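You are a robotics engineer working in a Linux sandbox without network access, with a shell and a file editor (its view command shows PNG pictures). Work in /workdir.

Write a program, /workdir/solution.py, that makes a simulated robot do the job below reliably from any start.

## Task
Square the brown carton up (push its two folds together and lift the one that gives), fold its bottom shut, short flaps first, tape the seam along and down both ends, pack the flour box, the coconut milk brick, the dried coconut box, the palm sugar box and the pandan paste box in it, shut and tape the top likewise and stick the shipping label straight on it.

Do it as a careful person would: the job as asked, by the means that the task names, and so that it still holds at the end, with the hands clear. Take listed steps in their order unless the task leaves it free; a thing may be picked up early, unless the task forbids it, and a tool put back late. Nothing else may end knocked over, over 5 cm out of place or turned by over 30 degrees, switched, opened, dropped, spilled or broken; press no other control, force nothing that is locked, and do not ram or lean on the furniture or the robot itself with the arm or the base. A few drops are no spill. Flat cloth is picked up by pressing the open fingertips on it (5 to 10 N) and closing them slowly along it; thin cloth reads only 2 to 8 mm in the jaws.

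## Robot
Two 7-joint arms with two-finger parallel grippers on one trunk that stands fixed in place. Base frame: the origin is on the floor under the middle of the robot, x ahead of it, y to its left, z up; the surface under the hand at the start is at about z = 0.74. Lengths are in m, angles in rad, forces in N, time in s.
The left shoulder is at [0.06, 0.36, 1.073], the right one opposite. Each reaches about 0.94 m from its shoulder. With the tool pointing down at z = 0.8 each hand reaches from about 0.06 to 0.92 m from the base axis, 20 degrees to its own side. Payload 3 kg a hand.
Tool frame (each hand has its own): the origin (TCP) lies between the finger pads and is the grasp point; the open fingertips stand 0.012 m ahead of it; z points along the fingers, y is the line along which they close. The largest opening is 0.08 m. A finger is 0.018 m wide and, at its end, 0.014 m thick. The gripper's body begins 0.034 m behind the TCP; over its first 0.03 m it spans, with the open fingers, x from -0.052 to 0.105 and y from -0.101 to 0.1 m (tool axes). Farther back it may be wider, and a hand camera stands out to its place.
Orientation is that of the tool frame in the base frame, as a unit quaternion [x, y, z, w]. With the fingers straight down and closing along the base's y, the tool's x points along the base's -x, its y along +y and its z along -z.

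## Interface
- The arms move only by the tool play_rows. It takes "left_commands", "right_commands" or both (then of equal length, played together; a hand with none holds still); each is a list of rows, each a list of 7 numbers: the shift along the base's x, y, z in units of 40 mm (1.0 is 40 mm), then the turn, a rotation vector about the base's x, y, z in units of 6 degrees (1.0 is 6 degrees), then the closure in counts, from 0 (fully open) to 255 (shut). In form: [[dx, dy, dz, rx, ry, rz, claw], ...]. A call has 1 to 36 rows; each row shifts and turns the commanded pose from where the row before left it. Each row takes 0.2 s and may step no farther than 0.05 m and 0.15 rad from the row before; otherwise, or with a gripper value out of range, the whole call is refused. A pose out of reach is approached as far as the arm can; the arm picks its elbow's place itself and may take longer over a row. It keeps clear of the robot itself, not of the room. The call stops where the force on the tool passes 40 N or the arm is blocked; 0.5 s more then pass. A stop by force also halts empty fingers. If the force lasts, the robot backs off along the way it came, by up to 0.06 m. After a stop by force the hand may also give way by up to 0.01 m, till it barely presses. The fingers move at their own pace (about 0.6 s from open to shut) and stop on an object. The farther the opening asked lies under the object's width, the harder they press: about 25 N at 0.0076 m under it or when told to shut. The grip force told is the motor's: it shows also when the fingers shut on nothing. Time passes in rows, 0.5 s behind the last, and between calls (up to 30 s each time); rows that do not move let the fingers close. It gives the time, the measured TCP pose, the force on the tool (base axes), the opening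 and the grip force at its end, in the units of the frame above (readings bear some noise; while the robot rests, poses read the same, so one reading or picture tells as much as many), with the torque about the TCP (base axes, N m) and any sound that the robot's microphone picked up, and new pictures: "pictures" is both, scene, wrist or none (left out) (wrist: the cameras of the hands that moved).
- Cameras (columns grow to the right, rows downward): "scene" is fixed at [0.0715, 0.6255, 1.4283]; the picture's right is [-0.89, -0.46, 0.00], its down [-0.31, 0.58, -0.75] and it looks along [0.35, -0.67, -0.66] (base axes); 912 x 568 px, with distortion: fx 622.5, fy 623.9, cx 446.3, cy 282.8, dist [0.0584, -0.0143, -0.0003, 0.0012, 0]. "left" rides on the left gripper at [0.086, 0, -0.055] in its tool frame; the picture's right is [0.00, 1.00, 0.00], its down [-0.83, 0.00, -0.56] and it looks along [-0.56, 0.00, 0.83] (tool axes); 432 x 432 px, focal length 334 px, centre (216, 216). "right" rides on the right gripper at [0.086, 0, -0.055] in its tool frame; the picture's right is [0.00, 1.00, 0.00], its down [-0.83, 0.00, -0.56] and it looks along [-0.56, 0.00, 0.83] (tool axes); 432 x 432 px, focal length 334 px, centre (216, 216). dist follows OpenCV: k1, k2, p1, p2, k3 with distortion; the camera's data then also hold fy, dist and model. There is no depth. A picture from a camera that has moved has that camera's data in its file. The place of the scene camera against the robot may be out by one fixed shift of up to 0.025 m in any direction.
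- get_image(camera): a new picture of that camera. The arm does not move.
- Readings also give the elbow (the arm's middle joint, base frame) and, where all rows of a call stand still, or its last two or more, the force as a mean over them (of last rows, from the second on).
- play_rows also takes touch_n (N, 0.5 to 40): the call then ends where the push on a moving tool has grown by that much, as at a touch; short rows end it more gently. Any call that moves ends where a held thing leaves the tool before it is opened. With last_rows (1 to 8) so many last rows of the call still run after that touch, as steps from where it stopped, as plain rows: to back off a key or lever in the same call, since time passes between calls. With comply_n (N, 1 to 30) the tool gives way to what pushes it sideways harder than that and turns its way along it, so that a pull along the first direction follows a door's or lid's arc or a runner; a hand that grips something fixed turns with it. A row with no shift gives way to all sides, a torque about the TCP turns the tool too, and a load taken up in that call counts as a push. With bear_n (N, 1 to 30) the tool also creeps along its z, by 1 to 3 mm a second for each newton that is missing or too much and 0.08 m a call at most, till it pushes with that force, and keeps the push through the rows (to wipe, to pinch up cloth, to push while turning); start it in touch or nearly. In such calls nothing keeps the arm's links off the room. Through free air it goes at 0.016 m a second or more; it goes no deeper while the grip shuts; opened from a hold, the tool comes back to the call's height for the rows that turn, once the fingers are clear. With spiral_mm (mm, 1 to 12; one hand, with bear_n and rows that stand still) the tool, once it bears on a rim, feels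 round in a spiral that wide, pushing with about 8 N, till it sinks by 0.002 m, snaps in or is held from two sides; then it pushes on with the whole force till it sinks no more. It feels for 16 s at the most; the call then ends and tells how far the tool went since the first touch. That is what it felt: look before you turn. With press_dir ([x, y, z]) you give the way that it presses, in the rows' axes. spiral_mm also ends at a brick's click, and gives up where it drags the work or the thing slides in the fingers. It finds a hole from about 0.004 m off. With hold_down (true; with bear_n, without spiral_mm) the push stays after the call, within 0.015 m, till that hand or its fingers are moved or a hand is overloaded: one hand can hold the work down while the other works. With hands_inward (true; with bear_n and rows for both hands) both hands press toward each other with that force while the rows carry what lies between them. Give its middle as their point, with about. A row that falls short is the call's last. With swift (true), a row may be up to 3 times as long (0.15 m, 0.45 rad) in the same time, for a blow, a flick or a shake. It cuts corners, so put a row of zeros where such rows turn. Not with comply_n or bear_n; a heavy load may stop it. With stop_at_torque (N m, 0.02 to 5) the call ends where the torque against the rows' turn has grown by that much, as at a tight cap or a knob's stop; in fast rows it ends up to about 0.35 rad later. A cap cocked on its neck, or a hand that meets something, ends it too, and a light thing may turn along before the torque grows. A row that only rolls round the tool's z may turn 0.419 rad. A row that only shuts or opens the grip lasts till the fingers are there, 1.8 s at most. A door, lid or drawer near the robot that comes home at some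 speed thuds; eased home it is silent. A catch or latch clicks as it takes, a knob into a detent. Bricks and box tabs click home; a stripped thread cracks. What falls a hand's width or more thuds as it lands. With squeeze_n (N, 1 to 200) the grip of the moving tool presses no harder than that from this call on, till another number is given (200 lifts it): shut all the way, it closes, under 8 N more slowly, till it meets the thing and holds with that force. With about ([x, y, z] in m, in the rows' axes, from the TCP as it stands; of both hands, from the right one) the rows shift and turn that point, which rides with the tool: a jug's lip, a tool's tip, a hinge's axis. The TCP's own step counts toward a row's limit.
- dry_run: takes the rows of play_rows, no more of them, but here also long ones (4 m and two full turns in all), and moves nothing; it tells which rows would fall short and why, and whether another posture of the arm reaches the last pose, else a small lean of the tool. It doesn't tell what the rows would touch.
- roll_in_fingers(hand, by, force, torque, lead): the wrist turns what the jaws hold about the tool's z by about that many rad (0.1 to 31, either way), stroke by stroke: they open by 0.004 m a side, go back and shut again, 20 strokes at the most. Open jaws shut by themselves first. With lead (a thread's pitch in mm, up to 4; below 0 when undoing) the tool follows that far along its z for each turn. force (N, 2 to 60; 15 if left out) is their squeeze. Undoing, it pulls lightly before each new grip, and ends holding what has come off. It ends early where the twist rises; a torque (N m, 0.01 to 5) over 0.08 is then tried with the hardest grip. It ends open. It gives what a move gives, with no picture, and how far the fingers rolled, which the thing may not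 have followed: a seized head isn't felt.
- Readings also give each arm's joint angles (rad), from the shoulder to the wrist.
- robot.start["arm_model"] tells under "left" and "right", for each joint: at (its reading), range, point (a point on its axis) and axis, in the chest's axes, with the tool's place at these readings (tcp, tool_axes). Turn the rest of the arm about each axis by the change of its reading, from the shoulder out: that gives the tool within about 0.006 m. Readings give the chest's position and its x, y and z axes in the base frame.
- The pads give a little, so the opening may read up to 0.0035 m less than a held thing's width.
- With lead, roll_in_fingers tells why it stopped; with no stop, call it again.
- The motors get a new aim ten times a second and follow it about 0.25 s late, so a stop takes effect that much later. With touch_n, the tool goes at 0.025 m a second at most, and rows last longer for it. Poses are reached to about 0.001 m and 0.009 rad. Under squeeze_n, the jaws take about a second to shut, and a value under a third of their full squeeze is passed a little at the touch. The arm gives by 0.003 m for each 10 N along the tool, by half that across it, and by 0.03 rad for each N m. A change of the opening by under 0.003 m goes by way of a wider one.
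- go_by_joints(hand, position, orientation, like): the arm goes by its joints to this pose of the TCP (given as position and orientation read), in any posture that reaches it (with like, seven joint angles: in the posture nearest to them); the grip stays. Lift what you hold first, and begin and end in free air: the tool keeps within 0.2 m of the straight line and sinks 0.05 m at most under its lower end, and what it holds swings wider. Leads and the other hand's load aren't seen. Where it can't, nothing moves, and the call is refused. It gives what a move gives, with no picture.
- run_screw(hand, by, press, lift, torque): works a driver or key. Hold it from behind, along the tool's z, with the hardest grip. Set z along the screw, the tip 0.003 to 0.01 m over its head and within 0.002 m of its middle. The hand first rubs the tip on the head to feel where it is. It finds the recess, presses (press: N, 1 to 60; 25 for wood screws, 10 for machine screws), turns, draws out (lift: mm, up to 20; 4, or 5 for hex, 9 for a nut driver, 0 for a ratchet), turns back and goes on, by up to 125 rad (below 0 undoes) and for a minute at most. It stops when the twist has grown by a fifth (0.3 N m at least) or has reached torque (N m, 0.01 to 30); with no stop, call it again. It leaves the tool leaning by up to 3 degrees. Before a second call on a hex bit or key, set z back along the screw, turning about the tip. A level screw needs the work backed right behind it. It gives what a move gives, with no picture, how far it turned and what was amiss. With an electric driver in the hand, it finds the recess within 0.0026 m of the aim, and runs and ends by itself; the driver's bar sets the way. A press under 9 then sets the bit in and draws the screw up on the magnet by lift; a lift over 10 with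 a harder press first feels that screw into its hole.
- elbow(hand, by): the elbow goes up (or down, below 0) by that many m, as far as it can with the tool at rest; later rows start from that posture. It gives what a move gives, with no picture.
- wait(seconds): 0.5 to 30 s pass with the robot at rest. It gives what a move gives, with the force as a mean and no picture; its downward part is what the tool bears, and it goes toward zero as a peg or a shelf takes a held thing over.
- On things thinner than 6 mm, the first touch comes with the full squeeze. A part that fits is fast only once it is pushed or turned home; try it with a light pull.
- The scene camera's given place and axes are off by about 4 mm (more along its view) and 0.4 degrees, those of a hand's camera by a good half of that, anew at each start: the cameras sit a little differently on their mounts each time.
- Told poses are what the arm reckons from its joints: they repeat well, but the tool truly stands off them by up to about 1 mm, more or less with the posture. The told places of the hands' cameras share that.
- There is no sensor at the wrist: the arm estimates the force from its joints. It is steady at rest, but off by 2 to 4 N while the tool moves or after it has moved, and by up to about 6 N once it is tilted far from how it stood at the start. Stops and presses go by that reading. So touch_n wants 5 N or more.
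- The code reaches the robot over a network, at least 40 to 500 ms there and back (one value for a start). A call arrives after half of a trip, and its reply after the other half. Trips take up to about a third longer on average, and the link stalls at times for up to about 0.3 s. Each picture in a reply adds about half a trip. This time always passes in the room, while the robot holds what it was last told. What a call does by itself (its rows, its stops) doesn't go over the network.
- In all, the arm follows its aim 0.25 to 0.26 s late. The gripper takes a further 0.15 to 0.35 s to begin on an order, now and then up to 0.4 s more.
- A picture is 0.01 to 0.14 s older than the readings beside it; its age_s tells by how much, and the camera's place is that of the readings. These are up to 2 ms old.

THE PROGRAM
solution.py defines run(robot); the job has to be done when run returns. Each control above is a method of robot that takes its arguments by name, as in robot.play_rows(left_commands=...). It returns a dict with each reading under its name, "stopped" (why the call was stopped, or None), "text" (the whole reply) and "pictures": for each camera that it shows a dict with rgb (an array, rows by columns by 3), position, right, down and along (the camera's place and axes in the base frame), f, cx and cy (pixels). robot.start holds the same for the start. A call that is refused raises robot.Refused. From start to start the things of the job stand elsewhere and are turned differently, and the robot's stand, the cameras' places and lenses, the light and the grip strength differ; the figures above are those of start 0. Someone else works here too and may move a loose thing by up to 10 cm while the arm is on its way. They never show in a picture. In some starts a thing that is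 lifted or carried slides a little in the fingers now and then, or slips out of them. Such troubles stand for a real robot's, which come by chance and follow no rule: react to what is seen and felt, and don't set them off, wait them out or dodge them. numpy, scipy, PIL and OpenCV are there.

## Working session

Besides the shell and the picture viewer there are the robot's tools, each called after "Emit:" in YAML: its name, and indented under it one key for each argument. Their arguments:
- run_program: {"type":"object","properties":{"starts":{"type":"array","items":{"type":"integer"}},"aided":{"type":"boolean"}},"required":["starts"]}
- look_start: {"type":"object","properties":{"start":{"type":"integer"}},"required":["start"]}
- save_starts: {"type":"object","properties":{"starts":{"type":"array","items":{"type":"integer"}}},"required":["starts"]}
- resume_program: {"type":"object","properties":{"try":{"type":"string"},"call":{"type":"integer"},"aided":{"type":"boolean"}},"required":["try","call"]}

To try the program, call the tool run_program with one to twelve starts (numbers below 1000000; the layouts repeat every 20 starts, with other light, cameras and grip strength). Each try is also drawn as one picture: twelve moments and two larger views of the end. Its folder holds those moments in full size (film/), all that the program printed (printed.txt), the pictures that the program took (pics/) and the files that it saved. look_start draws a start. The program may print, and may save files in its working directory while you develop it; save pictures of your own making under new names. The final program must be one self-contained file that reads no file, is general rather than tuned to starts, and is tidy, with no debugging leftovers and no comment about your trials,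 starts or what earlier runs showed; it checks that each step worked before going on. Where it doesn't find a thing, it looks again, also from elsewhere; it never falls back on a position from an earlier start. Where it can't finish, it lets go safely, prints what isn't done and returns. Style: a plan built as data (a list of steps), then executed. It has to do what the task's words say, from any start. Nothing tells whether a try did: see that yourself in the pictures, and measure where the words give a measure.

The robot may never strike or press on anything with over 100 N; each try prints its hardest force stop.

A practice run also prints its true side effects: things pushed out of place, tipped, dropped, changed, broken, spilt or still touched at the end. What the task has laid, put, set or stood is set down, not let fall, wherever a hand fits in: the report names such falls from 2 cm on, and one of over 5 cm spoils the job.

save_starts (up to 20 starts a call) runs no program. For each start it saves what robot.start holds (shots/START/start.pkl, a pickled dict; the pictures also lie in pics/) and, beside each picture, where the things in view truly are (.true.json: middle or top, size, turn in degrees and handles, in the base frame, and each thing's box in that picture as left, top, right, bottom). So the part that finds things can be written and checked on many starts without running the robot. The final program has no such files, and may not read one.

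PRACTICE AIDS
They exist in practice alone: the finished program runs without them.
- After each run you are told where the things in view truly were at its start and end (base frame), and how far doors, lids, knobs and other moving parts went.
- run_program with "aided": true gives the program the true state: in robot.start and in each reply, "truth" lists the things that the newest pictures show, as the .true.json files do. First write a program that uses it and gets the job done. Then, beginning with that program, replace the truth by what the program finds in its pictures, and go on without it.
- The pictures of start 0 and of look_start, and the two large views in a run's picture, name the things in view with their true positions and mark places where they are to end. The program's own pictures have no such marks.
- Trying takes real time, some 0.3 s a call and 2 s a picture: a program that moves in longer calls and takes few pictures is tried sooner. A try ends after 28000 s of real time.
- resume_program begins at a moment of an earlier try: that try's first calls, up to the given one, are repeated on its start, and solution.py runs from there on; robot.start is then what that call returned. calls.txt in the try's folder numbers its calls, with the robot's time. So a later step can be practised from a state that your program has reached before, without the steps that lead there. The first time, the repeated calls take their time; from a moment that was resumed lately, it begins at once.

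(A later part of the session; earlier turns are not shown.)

Emit:
run_program:
  starts: [121,125,129,131,133,137,139,124,128,135,136,127]
  aided: true

```text
start 121: the program ran to its end; ended at 1420 s after 477 calls; force stops 2, the hardest at 43 N; side effects: none; picture: runs/081_start121/film.png
truly, at the start (base frame, m): flour box middle [0.44, 0.188, 0.76], turned 25.0 degrees; brown carton inside top [0.349, -0.038, 0.828], turned -77.0 degrees; coconut milk brick middle [0.408, 0.327, 0.758], turned -126.0 degrees; dried coconut box middle [0.617, -0.025, 0.759], turned -64.0 degrees; palm sugar box middle [0.624, -0.247, 0.757], turned 1.0 degrees; pandan paste box middle [0.576, 0.155, 0.757], turned 167.0 degrees; shipping label middle [0.62, 0.295, 0.815], turned -74.0 degrees; label feeder middle [0.645, 0.302, 0.777], turned -74.0 degrees; wooden pusher middle [0.453, 0.425, 0.781], turned -90.0 degrees; carton leaflet middle [0.782, -0.085, 0.873], turned -90.0 degrees; press leaflet middle [0.792, -0.145, 1.383], turned -90.0 degrees; brown carton back top flap middle [0.522, -0.173, 0.752], turned to 0.0 degrees (shut 90.0, open 0.0); brown carton right top flap middle [0.526, -0.208, 0.745], turned to -0.0 degrees (shut 90.0, open 0.0); crank handle middle [0.341, 0.476, 0.753], turned 0.0 degrees; brown carton back wall middle [0.431, -0.193, 0.752], turned to 178.0 degrees (shut 90.0, open 0.0); brown carton right wall middle [0.438, -0.228, 0.745], turned to 2.0 degrees (shut 90.0, open 0.0)
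truly, at the end (base frame, m): brown carton middle [0.507, -0.067, 0.792], turned -49.0 degrees; shipping label middle [0.473, -0.098, 0.845], turned -138.0 degrees; red tape gun middle [0.475, -0.398, 0.769], turned 8.0 degrees; wooden pusher middle [0.453, 0.425, 0.781], turned -90.0 degrees; brown carton right top flap middle [0.493, -0.183, 0.839], turned to 89.9 degrees (shut 90.0, open 0.0); brown carton back top flap middle [0.408, -0.153, 0.843], turned to 89.9 degrees (shut 90.0, open 0.0); brown carton right wall middle [0.521, -0.216, 0.792], turned to 90.0 degrees (shut 90.0, open 0.0); brown carton back wall middle [0.376, -0.181, 0.792], turned to 90.0 degrees (shut 90.0, open 0.0); red checked napkin middle [0.455, -0.664, 0.763], its own corners [[0.455, -0.57, 0.741], [0.555, -0.627, 0.741], [0.484, -0.714, 0.744], [0.364, -0.649, 0.741]], 19% lying open; brown carton front top flap middle [0.474, -0.095, 0.843], turned to 90.2 degrees (shut 90.0, open 0.0); thumb nut middle [0.313, 0.573, 0.754], turned 90.0 degrees; brown carton left top flap middle [0.389, -0.065, 0.839], turned to 89.9 degrees (shut 90.0, open 0.0)
truly, parts that move: brown carton back top flap turns from 90 (shut) to 0 (open) degrees: 0 at the start, -0.1 to 90.3 on the way, 89.9 at the end; brown carton right top flap turns from 90 (shut) to 0 (open) degrees: -0 at the start, -2.1 to 106.4 on the way, 89.9 at the end; brown carton back wall turns from 90 (shut) to 0 (open) degrees: 178 at the start, 46.9 to 178 on the way, 90 at the end; brown carton right wall turns from 90 (shut) to 0 (open) degrees: 2 at the start, 2 to 133.1 on the way, 90 at the end; brown carton back bottom flap turns from 90 (shut) to 0 (open) degrees: 0 at the start, 0 to 90.3 on the way, 90 at the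 end; brown carton left top flap turns from 90 (shut) to 0 (open) degrees: 0 at the start, 0 to 103.8 on the way, 89.9 at the end; brown carton left wall turns from 90 (shut) to 0 (open) degrees: 2 at the start, 2 to 119 on the way, 90 at the end; brown carton right bottom flap turns from 90 (shut) to 0 (open) degrees: -0 at the start, -0 to 112.6 on the way, 89.7 at the end
push the folds together: stopped in row 12 (left hand): the force on the tool passed its limit at 40 N (the readings are from after the stop)
set the carton square: stopped in row 5 (right hand): the force on the tool passed its limit at 43 N (the readings are from after the stop)

start 125: the program ran to its end; ended at 1355 s after 475 calls; force stops 0; side effects: none; picture: runs/081_start125/film.png
truly, at the start (base frame, m): brown carton middle [0.533, 0.0, 0.742], turned -90.0 degrees; flour box middle [0.493, 0.22, 0.76], turned 167.0 degrees; brown carton inside top [0.488, 0.0, 0.828], turned -90.0 degrees; coconut milk brick middle [0.47, 0.333, 0.758], turned -83.0 degrees; dried coconut box middle [0.721, 0.045, 0.759], turned -92.0 degrees; palm sugar box middle [0.729, -0.176, 0.757], turned 72.0 degrees; pandan paste box middle [0.602, 0.15, 0.757], turned -180.0 degrees; shipping label middle [0.653, 0.29, 0.815], turned -90.0 degrees; brown carton back wall middle [0.533, -0.17, 0.752], turned to 178.0 degrees (shut 90.0, open 0.0); brown carton back bottom flap middle [0.439, -0.17, 0.752], turned to 0.0 degrees (shut 90.0, open 0.0); brown carton right wall middle [0.533, -0.205, 0.745], turned to 2.0 degrees (shut 90.0, open 0.0); wooden pusher middle [0.553, 0.425, 0.781], turned -90.0 degrees; brown carton back top flap middle [0.627, -0.17, 0.752],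 turned to 0.0 degrees (shut 90.0, open 0.0); brown carton left wall middle [0.533, 0.035, 0.749], turned to 2.0 degrees (shut 90.0, open 0.0); brown carton front bottom flap middle [0.439, 0.0, 0.742], turned to 0.0 degrees (shut 90.0, open 0.0); brown carton right bottom flap middle [0.443, -0.205, 0.745], turned to -0.0 degrees (shut 90.0, open 0.0)
truly, at the end (base frame, m): brown carton middle [0.535, -0.065, 0.792], turned -48.0 degrees; shipping label middle [0.506, -0.101, 0.846], turned -138.0 degrees; red tape gun middle [0.558, -0.424, 0.769], turned 11.0 degrees; brown carton right top flap middle [0.523, -0.181, 0.839], turned to 89.9 degrees (shut 90.0, open 0.0); brown carton back top flap middle [0.438, -0.152, 0.843], turned to 89.9 degrees (shut 90.0, open 0.0); wooden pusher middle [0.553, 0.425, 0.781], turned -90.0 degrees; crank handle middle [0.441, 0.476, 0.753], turned 0.0 degrees; brown carton back wall middle [0.405, -0.181, 0.792], turned to 90.1 degrees (shut 90.0, open 0.0); brown carton right wall middle [0.551, -0.214, 0.792], turned to 89.9 degrees (shut 90.0, open 0.0); thumb nut middle [0.413, 0.573, 0.754], turned 90.0 degrees; brown carton front top flap middle [0.503, -0.094, 0.843], turned to 90.2 degrees (shut 90.0, open 0.0); label feeder middle [0.679, 0.29, 0.777], turned -90.0 degrees; red checked napkin middle [0.555, -0.664, 0.763], its own corners [[0.555, -0.57, 0.741], [0.655, -0.627, 0.741], [0.584, -0.714, 0.744], [0.464, -0.649, 0.741]], 19% lying open; brown carton left top flap middle [0.418, -0.064, 0.839], turned to 89.9 degrees (shut 90.0, open 0.0); thumb nut middle [0.413, 0.635, 0.754], turned 90.0 degrees
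truly, parts that move: brown carton back wall turns from 90 (shut) to 0 (open) degrees: 178 at the start, 47.1 to 178 on the way, 90.1 at the end; brown carton back bottom flap turns from 90 (shut) to 0 (open) degrees: 0 at the start, 0 to 90.3 on the way, 90 at the end; brown carton right wall turns from 90 (shut) to 0 (open) degrees: 2 at the start, 2 to 132.9 on the way, 89.9 at the end; brown carton back top flap turns from 90 (shut) to 0 (open) degrees: 0 at the start, -0.7 to 90.3 on the way, 89.9 at the end; brown carton left wall turns from 90 (shut) to 0 (open) degrees: 2 at the start, 2 to 132.9 on the way, 89.9 at the end; brown carton front bottom flap turns from 90 (shut) to 0 (open) degrees: 0 at the start, 0 to 90.3 on the way, 90 at the end; brown carton right bottom flap turns from 90 (shut) to 0 (open) degrees: -0 at the start, -0 to 110.9 on the way, 89.7 at the end; brown carton left bottom flap turns from 90 (shut) to 0 (open) degrees: 0 at the start, 0 to 110.1 on the way, 89.7 at the end

start 129: the program ran to its end; ended at 1322 s after 489 calls; force stops 0; side effects: none; picture: runs/081_start129/film.png
truly, at the start (base frame, m): flour box middle [0.497, 0.225, 0.76], turned -72.0 degrees; brown carton inside top [0.412, -0.06, 0.828], turned -80.0 degrees; coconut milk brick middle [0.385, 0.15, 0.758], turned 106.0 degrees; dried coconut box middle [0.651, 0.03, 0.759], turned 95.0 degrees; palm sugar box middle [0.682, -0.292, 0.757], turned -72.0 degrees; pandan paste box middle [0.609, 0.131, 0.757], turned -15.0 degrees; shipping label middle [0.61, 0.242, 0.815], turned -85.0 degrees; brown carton back wall middle [0.484, -0.22, 0.752], turned to 178.0 degrees (shut 90.0, open 0.0); brown carton back top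 flap middle [0.576, -0.205, 0.752], turned to 0.0 degrees (shut 90.0, open 0.0); brown carton right wall middle [0.49, -0.255, 0.745], turned to 2.0 degrees (shut 90.0, open 0.0); brown carton right top flap middle [0.578, -0.24, 0.745], turned to -0.0 degrees (shut 90.0, open 0.0); brown carton back bottom flap middle [0.391, -0.236, 0.752], turned to 0.0 degrees (shut 90.0, open 0.0); brown carton front top flap middle [0.548, -0.037, 0.742], turned to 0.0 degrees (shut 90.0, open 0.0); brown carton left wall middle [0.45, -0.018, 0.749], turned to 2.0 degrees (shut 90.0, open 0.0); brown carton right bottom flap middle [0.401, -0.27, 0.745], turned to -0.0 degrees (shut 90.0, open 0.0); brown carton left top flap middle [0.538, -0.003, 0.749], turned to 0.0 degrees (shut 90.0, open 0.0)
truly, at the end (base frame, m): brown carton middle [0.546, -0.066, 0.792], turned -49.0 degrees; shipping label middle [0.517, -0.096, 0.845], turned -140.0 degrees; wooden pusher middle [0.503, 0.375, 0.781], turned -90.0 degrees; crank handle middle [0.39, 0.426, 0.753], turned 0.0 degrees; red tape gun middle [0.559, -0.455, 0.769], turned 7.0 degrees; brown carton right top flap middle [0.532, -0.182, 0.839], turned to 89.9 degrees (shut 90.0, open 0.0); brown carton back top flap middle [0.448, -0.151, 0.843], turned to 89.9 degrees (shut 90.0, open 0.0); brown carton back wall middle [0.415, -0.179, 0.792], turned to 90.1 degrees (shut 90.0, open 0.0); thumb nut middle [0.363, 0.523, 0.754], turned 90.0 degrees; brown carton right wall middle [0.56, -0.215, 0.792], turned to 89.9 degrees (shut 90.0, open 0.0); label feeder middle [0.636, 0.244, 0.777], turned -85.0 degrees; thumb nut middle [0.363, 0.585, 0.754], turned 90.0 degrees; brown carton front top flap middle [0.514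, -0.094, 0.843], turned to 90.2 degrees (shut 90.0, open 0.0); brown carton left top flap middle [0.429, -0.063, 0.839], turned to 89.9 degrees (shut 90.0, open 0.0); brown carton back bottom flap middle [0.448, -0.151, 0.742], turned to 90.0 degrees (shut 90.0, open 0.0); red checked napkin middle [0.505, -0.714, 0.763], its own corners [[0.505, -0.619, 0.741], [0.605, -0.677, 0.741], [0.535, -0.764, 0.744], [0.415, -0.698, 0.741]], 19% lying open
truly, parts that move: brown carton back wall turns from 90 (shut) to 0 (open) degrees: 178 at the start, 47.2 to 178 on the way, 90.1 at the end; brown carton back top flap turns from 90 (shut) to 0 (open) degrees: 0 at the start, -0.4 to 90.3 on the way, 89.9 at the end; brown carton right wall turns from 90 (shut) to 0 (open) degrees: 2 at the start, 2 to 132.8 on the way, 89.9 at the end; brown carton right top flap turns from 90 (shut) to 0 (open) degrees: -0 at the start, -1.3 to 104.8 on the way, 89.9 at the end; brown carton back bottom flap turns from 90 (shut) to 0 (open) degrees: 0 at the start, 0 to 90.3 on the way, 90 at the end; brown carton front top flap turns from 90 (shut) to 0 (open) degrees: 0 at the start, -0.8 to 90.3 on the way, 90.2 at the end; brown carton left wall turns from 90 (shut) to 0 (open) degrees: 2 at the start, 2 to 118 on the way, 89.9 at the end; brown carton right bottom flap turns from 90 (shut) to 0 (open) degrees: -0 at the start, -0 to 111.9 on the way, 89.7 at the end
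pack the flour box: something is in the way of the flour box

start 131: the program ran to its end; ended at 1497 s after 547 calls; force stops 0; side effects: none; picture: runs/081_start131/film.png
truly, at the start (base frame, m): brown carton middle [0.453, -0.093, 0.742], turned -82.0 degrees; flour box middle [0.471, 0.083, 0.76], turned 179.0 degrees; brown carton inside top [0.409, -0.099, 0.828], turned -82.0 degrees; coconut milk brick middle [0.412, 0.171, 0.758], turned -177.0 degrees; dried coconut box middle [0.667, -0.128, 0.759], turned 86.0 degrees; palm sugar box middle [0.673, -0.341, 0.757], turned -172.0 degrees; pandan paste box middle [0.545, 0.182, 0.757], turned -120.0 degrees; shipping label middle [0.694, 0.182, 0.815], turned -116.0 degrees; wooden pusher middle [0.503, 0.325, 0.781], turned -90.0 degrees; brown carton back wall middle [0.477, -0.261, 0.752], turned to 178.0 degrees (shut 90.0, open 0.0); brown carton back top flap middle [0.57, -0.247, 0.752], turned to 0.0 degrees (shut 90.0, open 0.0); label feeder middle [0.717, 0.171, 0.777], turned -116.0 degrees; brown carton back bottom flap middle [0.384, -0.274, 0.752], turned to 0.0 degrees (shut 90.0, open 0.0); crank handle middle [0.39, 0.376, 0.753], turned 0.0 degrees; red tape gun middle [0.49, -0.512, 0.769], turned 7.0 degrees; brown carton left top flap middle [0.537, -0.045, 0.749], turned to 0.0 degrees (shut 90.0, open 0.0)
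truly, at the end (base frame, m): brown carton middle [0.547, -0.062, 0.792], turned -49.0 degrees; shipping label middle [0.519, -0.097, 0.845], turned -138.0 degrees; wooden pusher middle [0.503, 0.325, 0.781], turned -90.0 degrees; crank handle middle [0.39, 0.376, 0.753], turned 0.0 degrees; red tape gun middle [0.494, -0.512, 0.769], turned 9.0 degrees; thumb nut middle [0.363, 0.473, 0.754], turned 90.0 degrees; brown carton right top flap middle [0.533, -0.178, 0.839], turned to 89.9 degrees (shut 90.0, open 0.0); brown carton back top flap middle [0.448, -0.148, 0.843], turned to 89.9 degrees (shut 90.0, open 0.0); brown carton back wall middle [0.415, -0.176, 0.792], turned to 90.1 degrees (shut 90.0, open 0.0); brown carton right wall middle [0.561, -0.211, 0.792], turned to 89.9 degrees (shut 90.0, open 0.0); thumb nut middle [0.363, 0.535, 0.754], turned 90.0 degrees; pinned roller middle [0.444, 0.57, 0.763], turned -180.0 degrees; brown carton front top flap middle [0.514, -0.09, 0.843], turned to 90.2 degrees (shut 90.0, open 0.0); grater frame middle [0.573, 0.56, 0.812], turned -90.0 degrees; brown carton left top flap middle [0.429, -0.06, 0.839], turned to 89.9 degrees (shut 90.0, open 0.0)
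truly, parts that move: brown carton back wall turns from 90 (shut) to 0 (open) degrees: 178 at the start, 47 to 178 on the way, 90.1 at the end; brown carton back top flap turns from 90 (shut) to 0 (open) degrees: 0 at the start, 0 to 90.3 on the way, 89.9 at the end; brown carton back bottom flap turns from 90 (shut) to 0 (open) degrees: 0 at the start, 0 to 90.3 on the way, 90 at the end; brown carton left top flap turns from 90 (shut) to 0 (open) degrees: 0 at the start, 0 to 102.1 on the way, 89.9 at the end; brown carton left bottom flap turns from 90 (shut) to 0 (open) degrees: 0 at the start, 0 to 111.4 on the way, 89.7 at the end; brown carton front bottom flap turns from 90 (shut) to 0 (open) degrees: 0 at the start, 0 to 90.3 on the way, 90 at the end; brown carton left wall turns from 90 (shut) to 0 (open) degrees: 2 at the start, 2 to 133 on the way, 89.9 at the end; brown carton front top flap turns from 90 (shut) to 0 (open) degrees: 0 at the start, -0.9 to 90.3 on the way, 90.2 at the end
tape the top: stopped in row 8 (right hand): the held thing left the tool

start 133: the program ran to its end; ended at 1384 s after 482 calls; force stops 0; side effects: none; picture: runs/081_start133/film.png
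truly, at the start (base frame, m): brown carton middle [0.529, -0.065, 0.742], turned -95.0 degrees; flour box middle [0.435, 0.137, 0.76], turned -23.0 degrees; brown carton inside top [0.484, -0.062, 0.828], turned -95.0 degrees; coconut milk brick middle [0.435, 0.283, 0.758], turned -148.0 degrees; dried coconut box middle [0.732, 0.083, 0.759], turned -84.0 degrees; palm sugar box middle [0.717, -0.248, 0.757], turned 24.0 degrees; pandan paste box middle [0.538, 0.247, 0.757], turned -115.0 degrees; shipping label middle [0.634, 0.242, 0.815], turned -94.0 degrees; label feeder middle [0.66, 0.24, 0.777], turned -94.0 degrees; wooden pusher middle [0.553, 0.375, 0.781], turned -90.0 degrees; brown carton back top flap middle [0.608, -0.243, 0.752], turned to 0.0 degrees (shut 90.0, open 0.0); crank handle middle [0.44, 0.426, 0.753], turned 0.0 degrees; brown carton back wall middle [0.514, -0.235, 0.752], turned to 178.0 degrees (shut 90.0, open 0.0); carton leaflet middle [0.882, -0.135, 0.873], turned -90.0 degrees; red tape gun middle [0.566, -0.449, 0.769], turned 15.0 degrees; brown carton front top flap middle [0.622, -0.073, 0.742], turned to 0.0 degrees (shut 90.0, open 0.0)
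truly, at the end (base frame, m): brown carton middle [0.547, -0.065, 0.792], turned -48.0 degrees; shipping label middle [0.512, -0.092, 0.845], turned -138.0 degrees; crank handle middle [0.44, 0.426, 0.753], turned 0.0 degrees; wooden pusher middle [0.553, 0.375, 0.781], turned -90.0 degrees; red tape gun middle [0.566, -0.45, 0.769], turned 16.0 degrees; brown carton right top flap middle [0.535, -0.181, 0.839], turned to 89.9 degrees (shut 90.0, open 0.0); brown carton back top flap middle [0.45, -0.152, 0.843], turned to 89.9 degrees (shut 90.0, open 0.0); brown carton back wall middle [0.418, -0.18, 0.792], turned to 90.1 degrees (shut 90.0, open 0.0); brown carton right wall middle [0.563, -0.213, 0.792], turned to 89.9 degrees (shut 90.0, open 0.0); label feeder middle [0.66, 0.24, 0.777], turned -94.0 degrees; brown carton front top flap middle [0.515, -0.093, 0.843], turned to 90.2 degrees (shut 90.0, open 0.0); brown carton left top flap middle [0.43, -0.064, 0.839], turned to 89.9 degrees (shut 90.0, open 0.0)
truly, parts that move: brown carton back top flap turns from 90 (shut) to 0 (open) degrees: 0 at the start, 0 to 90.3 on the way, 89.9 at the end; brown carton back wall turns from 90 (shut) to 0 (open) degrees: 178 at the start, 47.2 to 178 on the way, 90.1 at the end; brown carton front top flap turns from 90 (shut) to 0 (open) degrees: 0 at the start, -0.7 to 90.3 on the way, 90.2 at the end; brown carton back bottom flap turns from 90 (shut) to 0 (open) degrees: 0 at the start, 0 to 90.3 on the way, 90 at the end; brown carton front bottom flap turns from 90 (shut) to 0 (open) degrees: 0 at the start, 0 to 90.3 on the way, 90 at the end; brown carton left bottom flap turns from 90 (shut) to 0 (open) degrees: 0 at the start, 0 to 113 on the way, 89.7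 at the end; brown carton left top flap turns from 90 (shut) to 0 (open) degrees: 0 at the start, -18.4 to 102.7 on the way, 89.9 at the end; brown carton left wall turns from 90 (shut) to 0 (open) degrees: 2 at the start, 2 to 132.8 on the way, 89.9 at the end

start 137: the program ran to its end; ended at 1502 s after 468 calls; force stops 0; side effects: none; picture: runs/081_start137/film.png
truly, at the start (base frame, m): brown carton middle [0.393, -0.054, 0.742], turned -89.0 degrees; flour box middle [0.337, 0.182, 0.76], turned -13.0 degrees; brown carton inside top [0.349, -0.055, 0.828], turned -89.0 degrees; coconut milk brick middle [0.341, 0.321, 0.758], turned 39.0 degrees; dried coconut box middle [0.596, -0.058, 0.759], turned 99.0 degrees; palm sugar box middle [0.581, -0.235, 0.757], turned -80.0 degrees; pandan paste box middle [0.465, 0.214, 0.757], turned -90.0 degrees; shipping label middle [0.567, 0.262, 0.815], turned -63.0 degrees; wooden pusher middle [0.453, 0.375, 0.781], turned -90.0 degrees; label feeder middle [0.59, 0.274, 0.777], turned -63.0 degrees; brown carton back top flap middle [0.489, -0.223, 0.752], turned to 0.0 degrees (shut 90.0, open 0.0); brown carton front top flap middle [0.487, -0.053, 0.742], turned to 0.0 degrees (shut 90.0, open 0.0); brown carton right top flap middle [0.486, -0.258, 0.745], turned to -0.0 degrees (shut 90.0, open 0.0); brown carton left top flap middle [0.483, -0.018, 0.749], turned to 0.0 degrees (shut 90.0, open 0.0); brown carton back wall middle [0.396, -0.224, 0.752], turned to 178.0 degrees (shut 90.0, open 0.0); carton leaflet middle [0.774, -0.145, 0.873], turned -89.0 degrees
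truly, at the end (base frame, m): brown carton middle [0.508, -0.054, 0.792], turned -49.0 degrees; shipping label middle [0.478, -0.089, 0.846], turned -139.0 degrees; wooden pusher middle [0.453, 0.375, 0.781], turned -90.0 degrees; red tape gun middle [0.491, -0.412, 0.769], turned 20.0 degrees; crank handle middle [0.34, 0.426, 0.753], turned 0.0 degrees; brown carton right top flap middle [0.494, -0.17, 0.839], turned to 89.9 degrees (shut 90.0, open 0.0); label feeder middle [0.59, 0.274, 0.777], turned -63.0 degrees; brown carton back top flap middle [0.409, -0.14, 0.843], turned to 89.9 degrees (shut 90.0, open 0.0); brown carton right wall middle [0.522, -0.203, 0.792], turned to 89.9 degrees (shut 90.0, open 0.0); thumb nut middle [0.313, 0.523, 0.754], turned 90.0 degrees; brown carton back wall middle [0.377, -0.168, 0.792], turned to 90.1 degrees (shut 90.0, open 0.0); brown carton front top flap middle [0.475, -0.082, 0.843], turned to 90.2 degrees (shut 90.0, open 0.0); thumb nut middle [0.313, 0.585, 0.754], turned 90.0 degrees; grater frame middle [0.523, 0.61, 0.812], turned -90.0 degrees; red checked napkin middle [0.455, -0.714, 0.763], its own corners [[0.455, -0.619, 0.741], [0.555, -0.677, 0.741], [0.485, -0.764, 0.744], [0.365, -0.698, 0.741]], 19% lying open; pinned roller middle [0.394, 0.62, 0.763], turned -180.0 degrees
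truly, parts that move: brown carton back top flap turns from 90 (shut) to 0 (open) degrees: 0 at the start, 0 to 90.3 on the way, 89.9 at the end; brown carton front top flap turns from 90 (shut) to 0 (open) degrees: 0 at the start, -1.2 to 90.3 on the way, 90.2 at the end; brown carton right top flap turns from 90 (shut) to 0 (open) degrees: -0 at the start, -1.5 to 104.1 on the way, 89.9 at the end; brown carton left top flap turns from 90 (shut) to 0 (open) degrees: 0 at the start, -18.3 to 104.9 on the way, 89.9 at the end; brown carton back wall turns from 90 (shut) to 0 (open) degrees: 178 at the start, 46.6 to 178 on the way, 90.1 at the end; brown carton left wall turns from 90 (shut) to 0 (open) degrees: 2 at the start, 2 to 118.8 on the way, 89.9 at the end; brown carton back bottom flap turns from 90 (shut) to 0 (open) degrees: 0 at the start, 0 to 90.3 on the way, 90 at the end; brown carton right wall turns from 90 (shut) to 0 (open) degrees: 2 at the start, 2 to 133.4 on the way, 89.9 at the end

start 139: the program ran to its end; ended at 1447 s after 513 calls; force stops 2, the hardest at 40 N; side effects: none; picture: runs/081_start139/film.png
truly, at the start (base frame, m): brown carton middle [0.428, -0.069, 0.742], turned -78.0 degrees; flour box middle [0.382, 0.12, 0.76], turned 167.0 degrees; brown carton inside top [0.384, -0.079, 0.828], turned -78.0 degrees; coconut milk brick middle [0.344, 0.301, 0.758], turned -98.0 degrees; dried coconut box middle [0.618, 0.044, 0.759], turned 98.0 degrees; palm sugar box middle [0.639, -0.223, 0.757], turned 92.0 degrees; pandan paste box middle [0.47, 0.244, 0.757], turned 116.0 degrees; shipping label middle [0.575, 0.264, 0.815], turned -104.0 degrees; label feeder middle [0.6, 0.257, 0.777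], turned -104.0 degrees; carton leaflet middle [0.778, -0.113, 0.873], turned -90.0 degrees; wooden pusher middle [0.453, 0.375, 0.781], turned -90.0 degrees; brown carton back top flap middle [0.555, -0.216, 0.752], turned to 0.0 degrees (shut 90.0, open 0.0); red tape gun middle [0.493, -0.42, 0.769], turned 9.0 degrees; brown carton back wall middle [0.463, -0.235, 0.752], turned to 178.0 degrees (shut 90.0, open 0.0); brown carton left top flap middle [0.508, -0.016, 0.749], turned to 0.0 degrees (shut 90.0, open 0.0); brown carton front top flap middle [0.519, -0.049, 0.742], turned to 0.0 degrees (shut 90.0, open 0.0)
truly, at the end (base frame, m): brown carton middle [0.506, -0.064, 0.792], turned -49.0 degrees; shipping label middle [0.478, -0.102, 0.846], turned -139.0 degrees; wooden pusher middle [0.453, 0.375, 0.781], turned -90.0 degrees; red tape gun middle [0.502, -0.436, 0.769], turned 9.0 degrees; crank handle middle [0.341, 0.426, 0.753], turned 0.0 degrees; brown carton right top flap middle [0.492, -0.18, 0.839], turned to 89.9 degrees (shut 90.0, open 0.0); brown carton back top flap middle [0.407, -0.149, 0.843], turned to 89.9 degrees (shut 90.0, open 0.0); brown carton right wall middle [0.52, -0.213, 0.792], turned to 89.9 degrees (shut 90.0, open 0.0); label feeder middle [0.6, 0.257, 0.777], turned -104.0 degrees; brown carton back wall middle [0.375, -0.178, 0.792], turned to 90.1 degrees (shut 90.0, open 0.0); brown carton front top flap middle [0.474, -0.092, 0.843], turned to 90.2 degrees (shut 90.0, open 0.0); grater frame middle [0.523, 0.61, 0.812], turned -90.0 degrees; brown carton left top flap middle [0.389, -0.061, 0.839], turned to 89.9 degrees (shut 90.0, open 0.0); red checked napkin middle [0.455, -0.714, 0.763], its own corners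 [[0.455, -0.62, 0.741], [0.555, -0.677, 0.741], [0.484, -0.764, 0.744], [0.364, -0.699, 0.741]], 19% lying open
truly, parts that move: brown carton back top flap turns from 90 (shut) to 0 (open) degrees: 0 at the start, 0 to 90.3 on the way, 89.9 at the end; brown carton back wall turns from 90 (shut) to 0 (open) degrees: 178 at the start, 46.8 to 178 on the way, 90.1 at the end; brown carton left top flap turns from 90 (shut) to 0 (open) degrees: 0 at the start, 0 to 101.9 on the way, 89.9 at the end; brown carton front top flap turns from 90 (shut) to 0 (open) degrees: 0 at the start, -0.9 to 90.3 on the way, 90.2 at the end; brown carton left wall turns from 90 (shut) to 0 (open) degrees: 2 at the start, 2 to 133.2 on the way, 89.9 at the end; brown carton left bottom flap turns from 90 (shut) to 0 (open) degrees: 0 at the start, 0 to 110 on the way, 89.7 at the end; brown carton front bottom flap turns from 90 (shut) to 0 (open) degrees: 0 at the start, 0 to 90.3 on the way, 90 at the end; brown carton back bottom flap turns from 90 (shut) to 0 (open) degrees: 0 at the start, 0 to 90.3 on the way, 90 at the end
push the folds together: stopped in row 11 (left hand): the force on the tool passed its limit at 40 N (the readings are from after the stop)
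set the carton square: stopped in row 5 (right hand): the force on the tool passed its limit at 40 N (the readings are from after the stop)
pack the palm sugar box: the fingers have missed the palm sugar box

start 124: the program ran to its end; ended at 1027 s after 343 calls; force stops 0; side effects: kit gun on the floor; picture: runs/081_start124/film.png
truly, at the start (base frame, m): flour box middle [0.556, 0.106, 0.76], turned 20.0 degrees; brown carton inside top [0.473, -0.104, 0.828], turned -90.0 degrees; coconut milk brick middle [0.492, 0.274, 0.758], turned -14.0 degrees; dried coconut box middle [0.75, 0.028, 0.759], turned -112.0 degrees; palm sugar box middle [0.741, -0.165, 0.757], turned 2.0 degrees; pandan paste box middle [0.663, 0.21, 0.757], turned -151.0 degrees; shipping label middle [0.79, 0.185, 0.815], turned -59.0 degrees; wooden pusher middle [0.603, 0.325, 0.781], turned -90.0 degrees; crank handle middle [0.491, 0.376, 0.753], turned 0.0 degrees; brown carton back top flap middle [0.612, -0.273, 0.752], turned to 0.0 degrees (shut 90.0, open 0.0); brown carton right top flap middle [0.608, -0.308, 0.745], turned to -0.0 degrees (shut 90.0, open 0.0); brown carton back wall middle [0.518, -0.273, 0.752], turned to 178.0 degrees (shut 90.0, open 0.0); thumb nut middle [0.463, 0.473, 0.754], turned 90.0 degrees; brown carton front top flap middle [0.612, -0.103, 0.742], turned to 0.0 degrees (shut 90.0, open 0.0); label feeder middle [0.813, 0.198, 0.777], turned -59.0 degrees; brown carton right wall middle [0.518, -0.309, 0.745], turned to 2.0 degrees (shut 90.0, open 0.0)
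truly, at the end (base frame, m): brown carton middle [0.449, -0.174, 0.876], turned -49.0 degrees; flour box middle [0.556, 0.106, 0.76], turned 20.0 degrees; brown carton inside top [0.515, -0.117, 0.921], turned -49.0 degrees; coconut milk brick middle [0.492, 0.274, 0.758], turned -14.0 degrees; dried coconut box middle [0.75, 0.028, 0.759], turned -112.0 degrees; palm sugar box middle [0.741, -0.165, 0.757], turned 2.0 degrees; pandan paste box middle [0.663, 0.21, 0.757], turned -151.0 degrees; shipping label middle [0.79, 0.185, 0.815], turned -59.0 degrees; brown carton front bottom flap middle [0.474, -0.153, 0.956], turned to 48.2 degrees (shut 90.0, open 0.0); brown carton right bottom flap middle [0.566, -0.177, 0.925], turned to 87.2 degrees (shut 90.0, open 0.0); brown carton right wall middle [0.595, -0.21, 0.876], turned to 90.0 degrees (shut 90.0, open 0.0); crank handle middle [0.491, 0.376, 0.753], turned 0.0 degrees; thumb nut middle [0.463, 0.473, 0.754], turned 90.0 degrees; wooden pusher middle [0.603, 0.325, 0.781], turned -90.0 degrees; brown carton back bottom flap middle [0.556, -0.082, 0.955], turned to 49.1 degrees (shut 90.0, open 0.0); thumb nut middle [0.463, 0.535, 0.754], turned 90.0 degrees
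truly, parts that move: brown carton back top flap turns from 90 (shut) to 0 (open) degrees: 0 at the start, -0.6 to 5.2 on the way, 0.2 at the end; brown carton right top flap turns from 90 (shut) to 0 (open) degrees: -0 at the start, -0 to -0 on the way, 0 at the end; brown carton back wall turns from 90 (shut) to 0 (open) degrees: 178 at the start, 47 to 178 on the way, 90 at the end; brown carton front top flap turns from 90 (shut) to 0 (open) degrees: 0 at the start, -1.1 to 3.2 on the way, 0.6 at the end; brown carton right wall turns from 90 (shut) to 0 (open) degrees: 2 at the start, 2 to 133 on the way, 90 at the end; brown carton left bottom flap turns from 90 (shut) to 0 (open) degrees: 0 at the start, 0 to 113.3 on the way, 87.3 at the end; brown carton front bottom flap turns from 90 (shut) to 0 (open) degrees: 0 at the start, 0 to 84.3 on the way, 48.2 at the end; brown carton back bottom flap turns from 90 (shut) to 0 (open) degrees: 0 at the start, 0 to 85.9 on the way, 49.1 at the end
tape the bottom: stopped in row 14 (right hand): the held thing left the tool
tape the bottom: the fallen gun is not to be seen
tape the bottom: the fallen gun is not to be seen
tape the bottom: the fallen gun is not to be seen
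tape the bottom: the fallen gun is not to be seen
tape the bottom: the fallen gun is not to be seen
tape the bottom: the fallen gun is not to be seen
Not done: tape the bottom; see that the gun is back in its place; swing it back; turn it on its side; turn it top up; set it clear of the boxes; pack the flour box; pack the coconut milk brick; pack the dried coconut box; pack the palm sugar box; pack the pandan paste box; set it within easy reach; fold the short top flaps; fold the long top flaps; swing it round for the gun; tape the top; stick the label on; see that the gun is back in its place; take the hands away

start 128: the program ran to its end; ended at 1419 s after 497 calls; force stops 0; side effects: none; picture: runs/081_start128/film.png
truly, at the start (base frame, m): brown carton middle [0.583, -0.1, 0.742], turned -90.0 degrees; flour box middle [0.577, 0.158, 0.76], turned 115.0 degrees; brown carton inside top [0.538, -0.1, 0.828], turned -90.0 degrees; coconut milk brick middle [0.461, 0.242, 0.758], turned 30.0 degrees; dried coconut box middle [0.771, -0.055, 0.759], turned -92.0 degrees; palm sugar box middle [0.771, -0.295, 0.757], turned -87.0 degrees; pandan paste box middle [0.711, 0.087, 0.757], turned -15.0 degrees; shipping label middle [0.703, 0.19, 0.815], turned -90.0 degrees; brown carton back wall middle [0.583, -0.27, 0.752], turned to 178.0 degrees (shut 90.0, open 0.0); brown carton right wall middle [0.583, -0.305, 0.745], turned to 2.0 degrees (shut 90.0, open 0.0); brown carton back bottom flap middle [0.489, -0.27, 0.752], turned to 0.0 degrees (shut 90.0, open 0.0); brown carton right bottom flap middle [0.493, -0.305, 0.745], turned to -0.0 degrees (shut 90.0, open 0.0); wooden pusher middle [0.603, 0.325, 0.781], turned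 -90.0 degrees; brown carton back top flap middle [0.677, -0.27, 0.752], turned to 0.0 degrees (shut 90.0, open 0.0); brown carton right top flap middle [0.673, -0.305, 0.745], turned to -0.0 degrees (shut 90.0, open 0.0); crank handle middle [0.491, 0.376, 0.753], turned 0.0 degrees
truly, at the end (base frame, m): brown carton middle [0.583, -0.064, 0.792], turned -49.0 degrees; shipping label middle [0.553, -0.096, 0.845], turned -139.0 degrees; crank handle middle [0.491, 0.376, 0.753], turned 0.0 degrees; thumb nut middle [0.463, 0.473, 0.754], turned 90.0 degrees; brown carton back top flap middle [0.484, -0.15, 0.843], turned to 89.9 degrees (shut 90.0, open 0.0); wooden pusher middle [0.603, 0.325, 0.781], turned -90.0 degrees; brown carton right top flap middle [0.569, -0.18, 0.839], turned to 89.9 degrees (shut 90.0, open 0.0); brown carton back wall middle [0.452, -0.178, 0.792], turned to 90.2 degrees (shut 90.0, open 0.0); thumb nut middle [0.463, 0.535, 0.754], turned 90.0 degrees; red tape gun middle [0.62, -0.523, 0.769], turned 10.0 degrees; brown carton right wall middle [0.597, -0.213, 0.792], turned to 89.8 degrees (shut 90.0, open 0.0); brown carton front top flap middle [0.55, -0.092, 0.843], turned to 90.2 degrees (shut 90.0, open 0.0); bearing block middle [0.468, 0.605, 0.762], turned -90.0 degrees; pinned roller middle [0.544, 0.57, 0.763], turned 180.0 degrees; brown carton left top flap middle [0.466, -0.061, 0.839], turned to 89.9 degrees (shut 90.0, open 0.0); brown carton back bottom flap middle [0.484, -0.15, 0.742], turned to 90.0 degrees (shut 90.0, open 0.0)
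truly, parts that move: brown carton back wall turns from 90 (shut) to 0 (open) degrees: 178 at the start, 46.7 to 178 on the way, 90.2 at the end; brown carton right wall turns from 90 (shut) to 0 (open) degrees: 2 at the start, 2 to 133.3 on the way, 89.8 at the end; brown carton back bottom flap turns from 90 (shut) to 0 (open) degrees: 0 at the start, 0 to 90.3 on the way, 90 at the end; brown carton right bottom flap turns from 90 (shut) to 0 (open) degrees: -0 at the start, -0 to 110.8 on the way, 89.7 at the end; brown carton back top flap turns from 90 (shut) to 0 (open) degrees: 0 at the start, 0 to 90.3 on the way, 89.9 at the end; brown carton right top flap turns from 90 (shut) to 0 (open) degrees: -0 at the start, -1.5 to 103.3 on the way, 89.9 at the end; brown carton left bottom flap turns from 90 (shut) to 0 (open) degrees: 0 at the start, 0 to 114.4 on the way, 89.7 at the end; brown carton front bottom flap turns from 90 (shut) to 0 (open) degrees: 0 at the start, 0 to 90.3 on the way, 90 at the end

start 135: the program ran to its end; ended at 1511 s after 476 calls; force stops 0; side effects: none; picture: runs/081_start135/film.png
truly, at the start (base frame, m): brown carton middle [0.422, 0.001, 0.742], turned -88.0 degrees; flour box middle [0.41, 0.194, 0.76], turned -149.0 degrees; brown carton inside top [0.378, -0.001, 0.828], turned -88.0 degrees; coconut milk brick middle [0.4, 0.323, 0.758], turned -96.0 degrees; dried coconut box middle [0.61, 0.089, 0.759], turned -82.0 degrees; palm sugar box middle [0.668, -0.136, 0.757], turned -88.0 degrees; pandan paste box middle [0.599, 0.252, 0.757], turned 89.0 degrees; shipping label middle [0.688, 0.222, 0.815], turned -88.0 degrees; wooden pusher middle [0.503, 0.425, 0.781], turned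 -90.0 degrees; brown carton back top flap middle [0.522, -0.166, 0.752], turned to 0.0 degrees (shut 90.0, open 0.0); crank handle middle [0.391, 0.476, 0.753], turned 0.0 degrees; brown carton back wall middle [0.428, -0.169, 0.752], turned to 178.0 degrees (shut 90.0, open 0.0); brown carton right top flap middle [0.519, -0.201, 0.745], turned to -0.0 degrees (shut 90.0, open 0.0); brown carton right wall middle [0.429, -0.204, 0.745], turned to 2.0 degrees (shut 90.0, open 0.0); label feeder middle [0.714, 0.223, 0.777], turned -88.0 degrees; brown carton back bottom flap middle [0.334, -0.172, 0.752], turned to 0.0 degrees (shut 90.0, open 0.0)
truly, at the end (base frame, m): brown carton middle [0.557, -0.044, 0.792], turned -48.0 degrees; shipping label middle [0.527, -0.072, 0.845], turned -138.0 degrees; red tape gun middle [0.489, -0.381, 0.769], turned 12.0 degrees; wooden pusher middle [0.503, 0.425, 0.781], turned -90.0 degrees; crank handle middle [0.391, 0.476, 0.753], turned 0.0 degrees; brown carton right top flap middle [0.545, -0.16, 0.839], turned to 89.9 degrees (shut 90.0, open 0.0); brown carton back top flap middle [0.46, -0.131, 0.843], turned to 89.9 degrees (shut 90.0, open 0.0); brown carton back wall middle [0.428, -0.16, 0.792], turned to 90.0 degrees (shut 90.0, open 0.0); brown carton right wall middle [0.574, -0.192, 0.792], turned to 90.0 degrees (shut 90.0, open 0.0); red checked napkin middle [0.505, -0.664, 0.763], its own corners [[0.505, -0.57, 0.741], [0.605, -0.627, 0.741], [0.534, -0.714, 0.744], [0.414, -0.649, 0.741]], 19% lying open; brown carton front top flap middle [0.525, -0.073, 0.843], turned to 90.2 degrees (shut 90.0, open 0.0); brown carton left top flap middle [0.44, -0.043, 0.839], turned to 89.9 degrees (shut 90.0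, open 0.0); brown carton left wall middle [0.411, -0.011, 0.792], turned to 90.0 degrees (shut 90.0, open 0.0); brown carton back bottom flap middle [0.46, -0.131, 0.742], turned to 90.0 degrees (shut 90.0, open 0.0)
truly, parts that move: brown carton back top flap turns from 90 (shut) to 0 (open) degrees: 0 at the start, -1.5 to 90.3 on the way, 89.9 at the end; brown carton back wall turns from 90 (shut) to 0 (open) degrees: 178 at the start, 47 to 178 on the way, 90 at the end; brown carton right top flap turns from 90 (shut) to 0 (open) degrees: -0 at the start, -1.6 to 105.5 on the way, 89.9 at the end; brown carton right wall turns from 90 (shut) to 0 (open) degrees: 2 at the start, 2 to 133 on the way, 90 at the end; brown carton back bottom flap turns from 90 (shut) to 0 (open) degrees: 0 at the start, 0 to 90.3 on the way, 90 at the end; brown carton left wall turns from 90 (shut) to 0 (open) degrees: 2 at the start, 2 to 118.7 on the way, 90 at the end; brown carton left bottom flap turns from 90 (shut) to 0 (open) degrees: 0 at the start, 0 to 113.9 on the way, 89.7 at the end; brown carton right bottom flap turns from 90 (shut) to 0 (open) degrees: -0 at the start, -0 to 111.9 on the way, 89.7 at the end

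start 136: the program ran to its end; ended at 1294 s after 474 calls; force stops 0; side effects: none; picture: runs/081_start136/film.png
truly, at the start (base frame, m): flour box middle [0.407, 0.086, 0.76], turned 8.0 degrees; brown carton inside top [0.392, -0.098, 0.828], turned -92.0 degrees; coconut milk brick middle [0.363, 0.185, 0.758], turned 46.0 degrees; dried coconut box middle [0.614, -0.023, 0.759], turned -104.0 degrees; palm sugar box middle [0.621, -0.345, 0.757], turned 18.0 degrees; pandan paste box middle [0.324, 0.291, 0.757], turned 13.0 degrees; shipping label middle [0.688, 0.117, 0.815], turned -51.0 degrees; label feeder middle [0.708, 0.133, 0.777], turned -51.0 degrees; brown carton back top flap middle [0.525, -0.273, 0.752], turned to 0.0 degrees (shut 90.0, open 0.0); carton leaflet middle [0.777, -0.179, 0.873], turned -90.0 degrees; red tape gun middle [0.454, -0.485, 0.769], turned 9.0 degrees; wooden pusher middle [0.453, 0.325, 0.781], turned -90.0 degrees; brown carton back wall middle [0.431, -0.27, 0.752], turned to 178.0 degrees (shut 90.0, open 0.0); brown carton front top flap middle [0.53, -0.103, 0.742], turned to 0.0 degrees (shut 90.0, open 0.0); brown carton back bottom flap middle [0.337, -0.267, 0.752], turned to 0.0 degrees (shut 90.0, open 0.0); brown carton left top flap middle [0.528, -0.068, 0.749], turned to 0.0 degrees (shut 90.0, open 0.0)
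truly, at the end (base frame, m): brown carton middle [0.516, -0.064, 0.792], turned -49.0 degrees; shipping label middle [0.489, -0.097, 0.845], turned -138.0 degrees; wooden pusher middle [0.453, 0.325, 0.781], turned -90.0 degrees; red tape gun middle [0.456, -0.489, 0.769], turned 9.0 degrees; crank handle middle [0.34, 0.376, 0.753], turned 0.0 degrees; brown carton right top flap middle [0.502, -0.18, 0.839], turned to 89.9 degrees (shut 90.0, open 0.0); brown carton back top flap middle [0.417, -0.149, 0.843], turned to 90.0 degrees (shut 90.0, open 0.0); thumb nut middle [0.313, 0.473, 0.754], turned 90.0 degrees; brown carton right wall middle [0.53, -0.213, 0.792], turned to 89.9 degrees (shut 90.0, open 0.0); brown carton back wall middle [0.385, -0.178, 0.792], turned to 90.1 degrees (shut 90.0, open 0.0); thumb nut middle [0.313, 0.535, 0.754], turned 90.0 degrees; grater frame middle [0.523, 0.56, 0.812], turned -90.0 degrees; pinned roller middle [0.394, 0.57, 0.763], turned -180.0 degrees; brown carton front top flap middle [0.483, -0.092, 0.843], turned to 90.2 degrees (shut 90.0, open 0.0); bearing block middle [0.318, 0.605, 0.762], turned -90.0 degrees; brown carton left top flap middle [0.398, -0.062, 0.839], turned to 89.9 degrees (shut 90.0, open 0.0)
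truly, parts that move: brown carton back top flap turns from 90 (shut) to 0 (open) degrees: 0 at the start, 0 to 90.3 on the way, 90 at the end; brown carton back wall turns from 90 (shut) to 0 (open) degrees: 178 at the start, 47.2 to 178 on the way, 90.1 at the end; brown carton front top flap turns from 90 (shut) to 0 (open) degrees: 0 at the start, -1.3 to 90.3 on the way, 90.2 at the end; brown carton back bottom flap turns from 90 (shut) to 0 (open) degrees: 0 at the start, -1.8 to 90.3 on the way, 90 at the end; brown carton left top flap turns from 90 (shut) to 0 (open) degrees: 0 at the start, 0 to 102.9 on the way, 89.9 at the end; brown carton left wall turns from 90 (shut) to 0 (open) degrees: 2 at the start, 2 to 132.8 on the way, 89.9 at the end; brown carton left bottom flap turns from 90 (shut) to 0 (open) degrees: 0 at the start, 0 to 110 on the way, 89.7 at the end; brown carton front bottom flap turns from 90 (shut) to 0 (open) degrees: 0 at the start, -1.5 to 90.3 on the way, 90 at the end

start 127: the program ran to its end; ended at 1480 s after 509 calls; force stops 0; side effects: none; picture: runs/081_start127/film.png
truly, at the start (base frame, m): brown carton middle [0.433, -0.049, 0.742], turned -93.0 degrees; flour box middle [0.463, 0.167, 0.76], turned 174.0 degrees; brown carton inside top [0.388, -0.046, 0.828], turned -93.0 degrees; coconut milk brick middle [0.472, 0.273, 0.758], turned 147.0 degrees; dried coconut box middle [0.663, -0.008, 0.759], turned -99.0 degrees; palm sugar box middle [0.662, -0.243, 0.757], turned -94.0 degrees; pandan paste box middle [0.644, 0.097, 0.757], turned -15.0 degrees; shipping label middle [0.619, 0.264, 0.815], turned -105.0 degrees; brown carton back top flap middle [0.519, -0.223,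 0.752], turned to 0.0 degrees (shut 90.0, open 0.0); label feeder middle [0.644, 0.258, 0.777], turned -105.0 degrees; brown carton right top flap middle [0.513, -0.258, 0.745], turned to -0.0 degrees (shut 90.0, open 0.0); wooden pusher middle [0.503, 0.375, 0.781], turned -90.0 degrees; brown carton front top flap middle [0.527, -0.053, 0.742], turned to 0.0 degrees (shut 90.0, open 0.0); carton leaflet middle [0.827, -0.112, 0.873], turned -89.0 degrees; brown carton back wall middle [0.425, -0.218, 0.752], turned to 178.0 degrees (shut 90.0, open 0.0); brown carton left top flap middle [0.525, -0.018, 0.749], turned to 0.0 degrees (shut 90.0, open 0.0)
truly, at the end (base frame, m): brown carton middle [0.545, -0.063, 0.792], turned -49.0 degrees; shipping label middle [0.518, -0.099, 0.845], turned -139.0 degrees; wooden pusher middle [0.503, 0.375, 0.781], turned -90.0 degrees; red tape gun middle [0.514, -0.477, 0.769], turned 10.0 degrees; crank handle middle [0.39, 0.426, 0.753], turned 0.0 degrees; brown carton right top flap middle [0.531, -0.179, 0.839], turned to 89.9 degrees (shut 90.0, open 0.0); brown carton back top flap middle [0.446, -0.148, 0.843], turned to 89.9 degrees (shut 90.0, open 0.0); brown carton back wall middle [0.414, -0.177, 0.792], turned to 90.1 degrees (shut 90.0, open 0.0); thumb nut middle [0.363, 0.523, 0.754], turned 90.0 degrees; brown carton right wall middle [0.559, -0.212, 0.792], turned to 89.9 degrees (shut 90.0, open 0.0); label feeder middle [0.643, 0.258, 0.777], turned -105.0 degrees; thumb nut middle [0.363, 0.585, 0.754], turned 90.0 degrees; brown carton front top flap middle [0.513, -0.091, 0.843], turned to 90.2 degrees (shut 90.0, open 0.0); brown carton left top flap middle [0.428, -0.06, 0.839], turned to 89.9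 degrees (shut 90.0, open 0.0); brown carton back bottom flap middle [0.446, -0.148, 0.742], turned to 90.0 degrees (shut 90.0, open 0.0); red checked napkin middle [0.505, -0.714, 0.763], its own corners [[0.505, -0.619, 0.741], [0.605, -0.677, 0.741], [0.535, -0.764, 0.744], [0.415, -0.698, 0.741]], 19% lying open
truly, parts that move: brown carton back top flap turns from 90 (shut) to 0 (open) degrees: 0 at the start, 0 to 90.3 on the way, 89.9 at the end; brown carton right top flap turns from 90 (shut) to 0 (open) degrees: -0 at the start, -1.5 to 104.2 on the way, 89.9 at the end; brown carton front top flap turns from 90 (shut) to 0 (open) degrees: 0 at the start, -0.7 to 90.3 on the way, 90.2 at the end; brown carton back wall turns from 90 (shut) to 0 (open) degrees: 178 at the start, 47.3 to 178 on the way, 90.1 at the end; brown carton left top flap turns from 90 (shut) to 0 (open) degrees: 0 at the start, 0 to 100.7 on the way, 89.9 at the end; brown carton back bottom flap turns from 90 (shut) to 0 (open) degrees: 0 at the start, 0 to 90.3 on the way, 90 at the end; brown carton left wall turns from 90 (shut) to 0 (open) degrees: 2 at the start, 2 to 119.2 on the way, 89.9 at the end; brown carton right wall turns from 90 (shut) to 0 (open) degrees: 2 at the start, 2 to 132.7 on the way, 89.9 at the end
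pack the flour box: stopped in row 8 (left hand): the held thing left the tool
```

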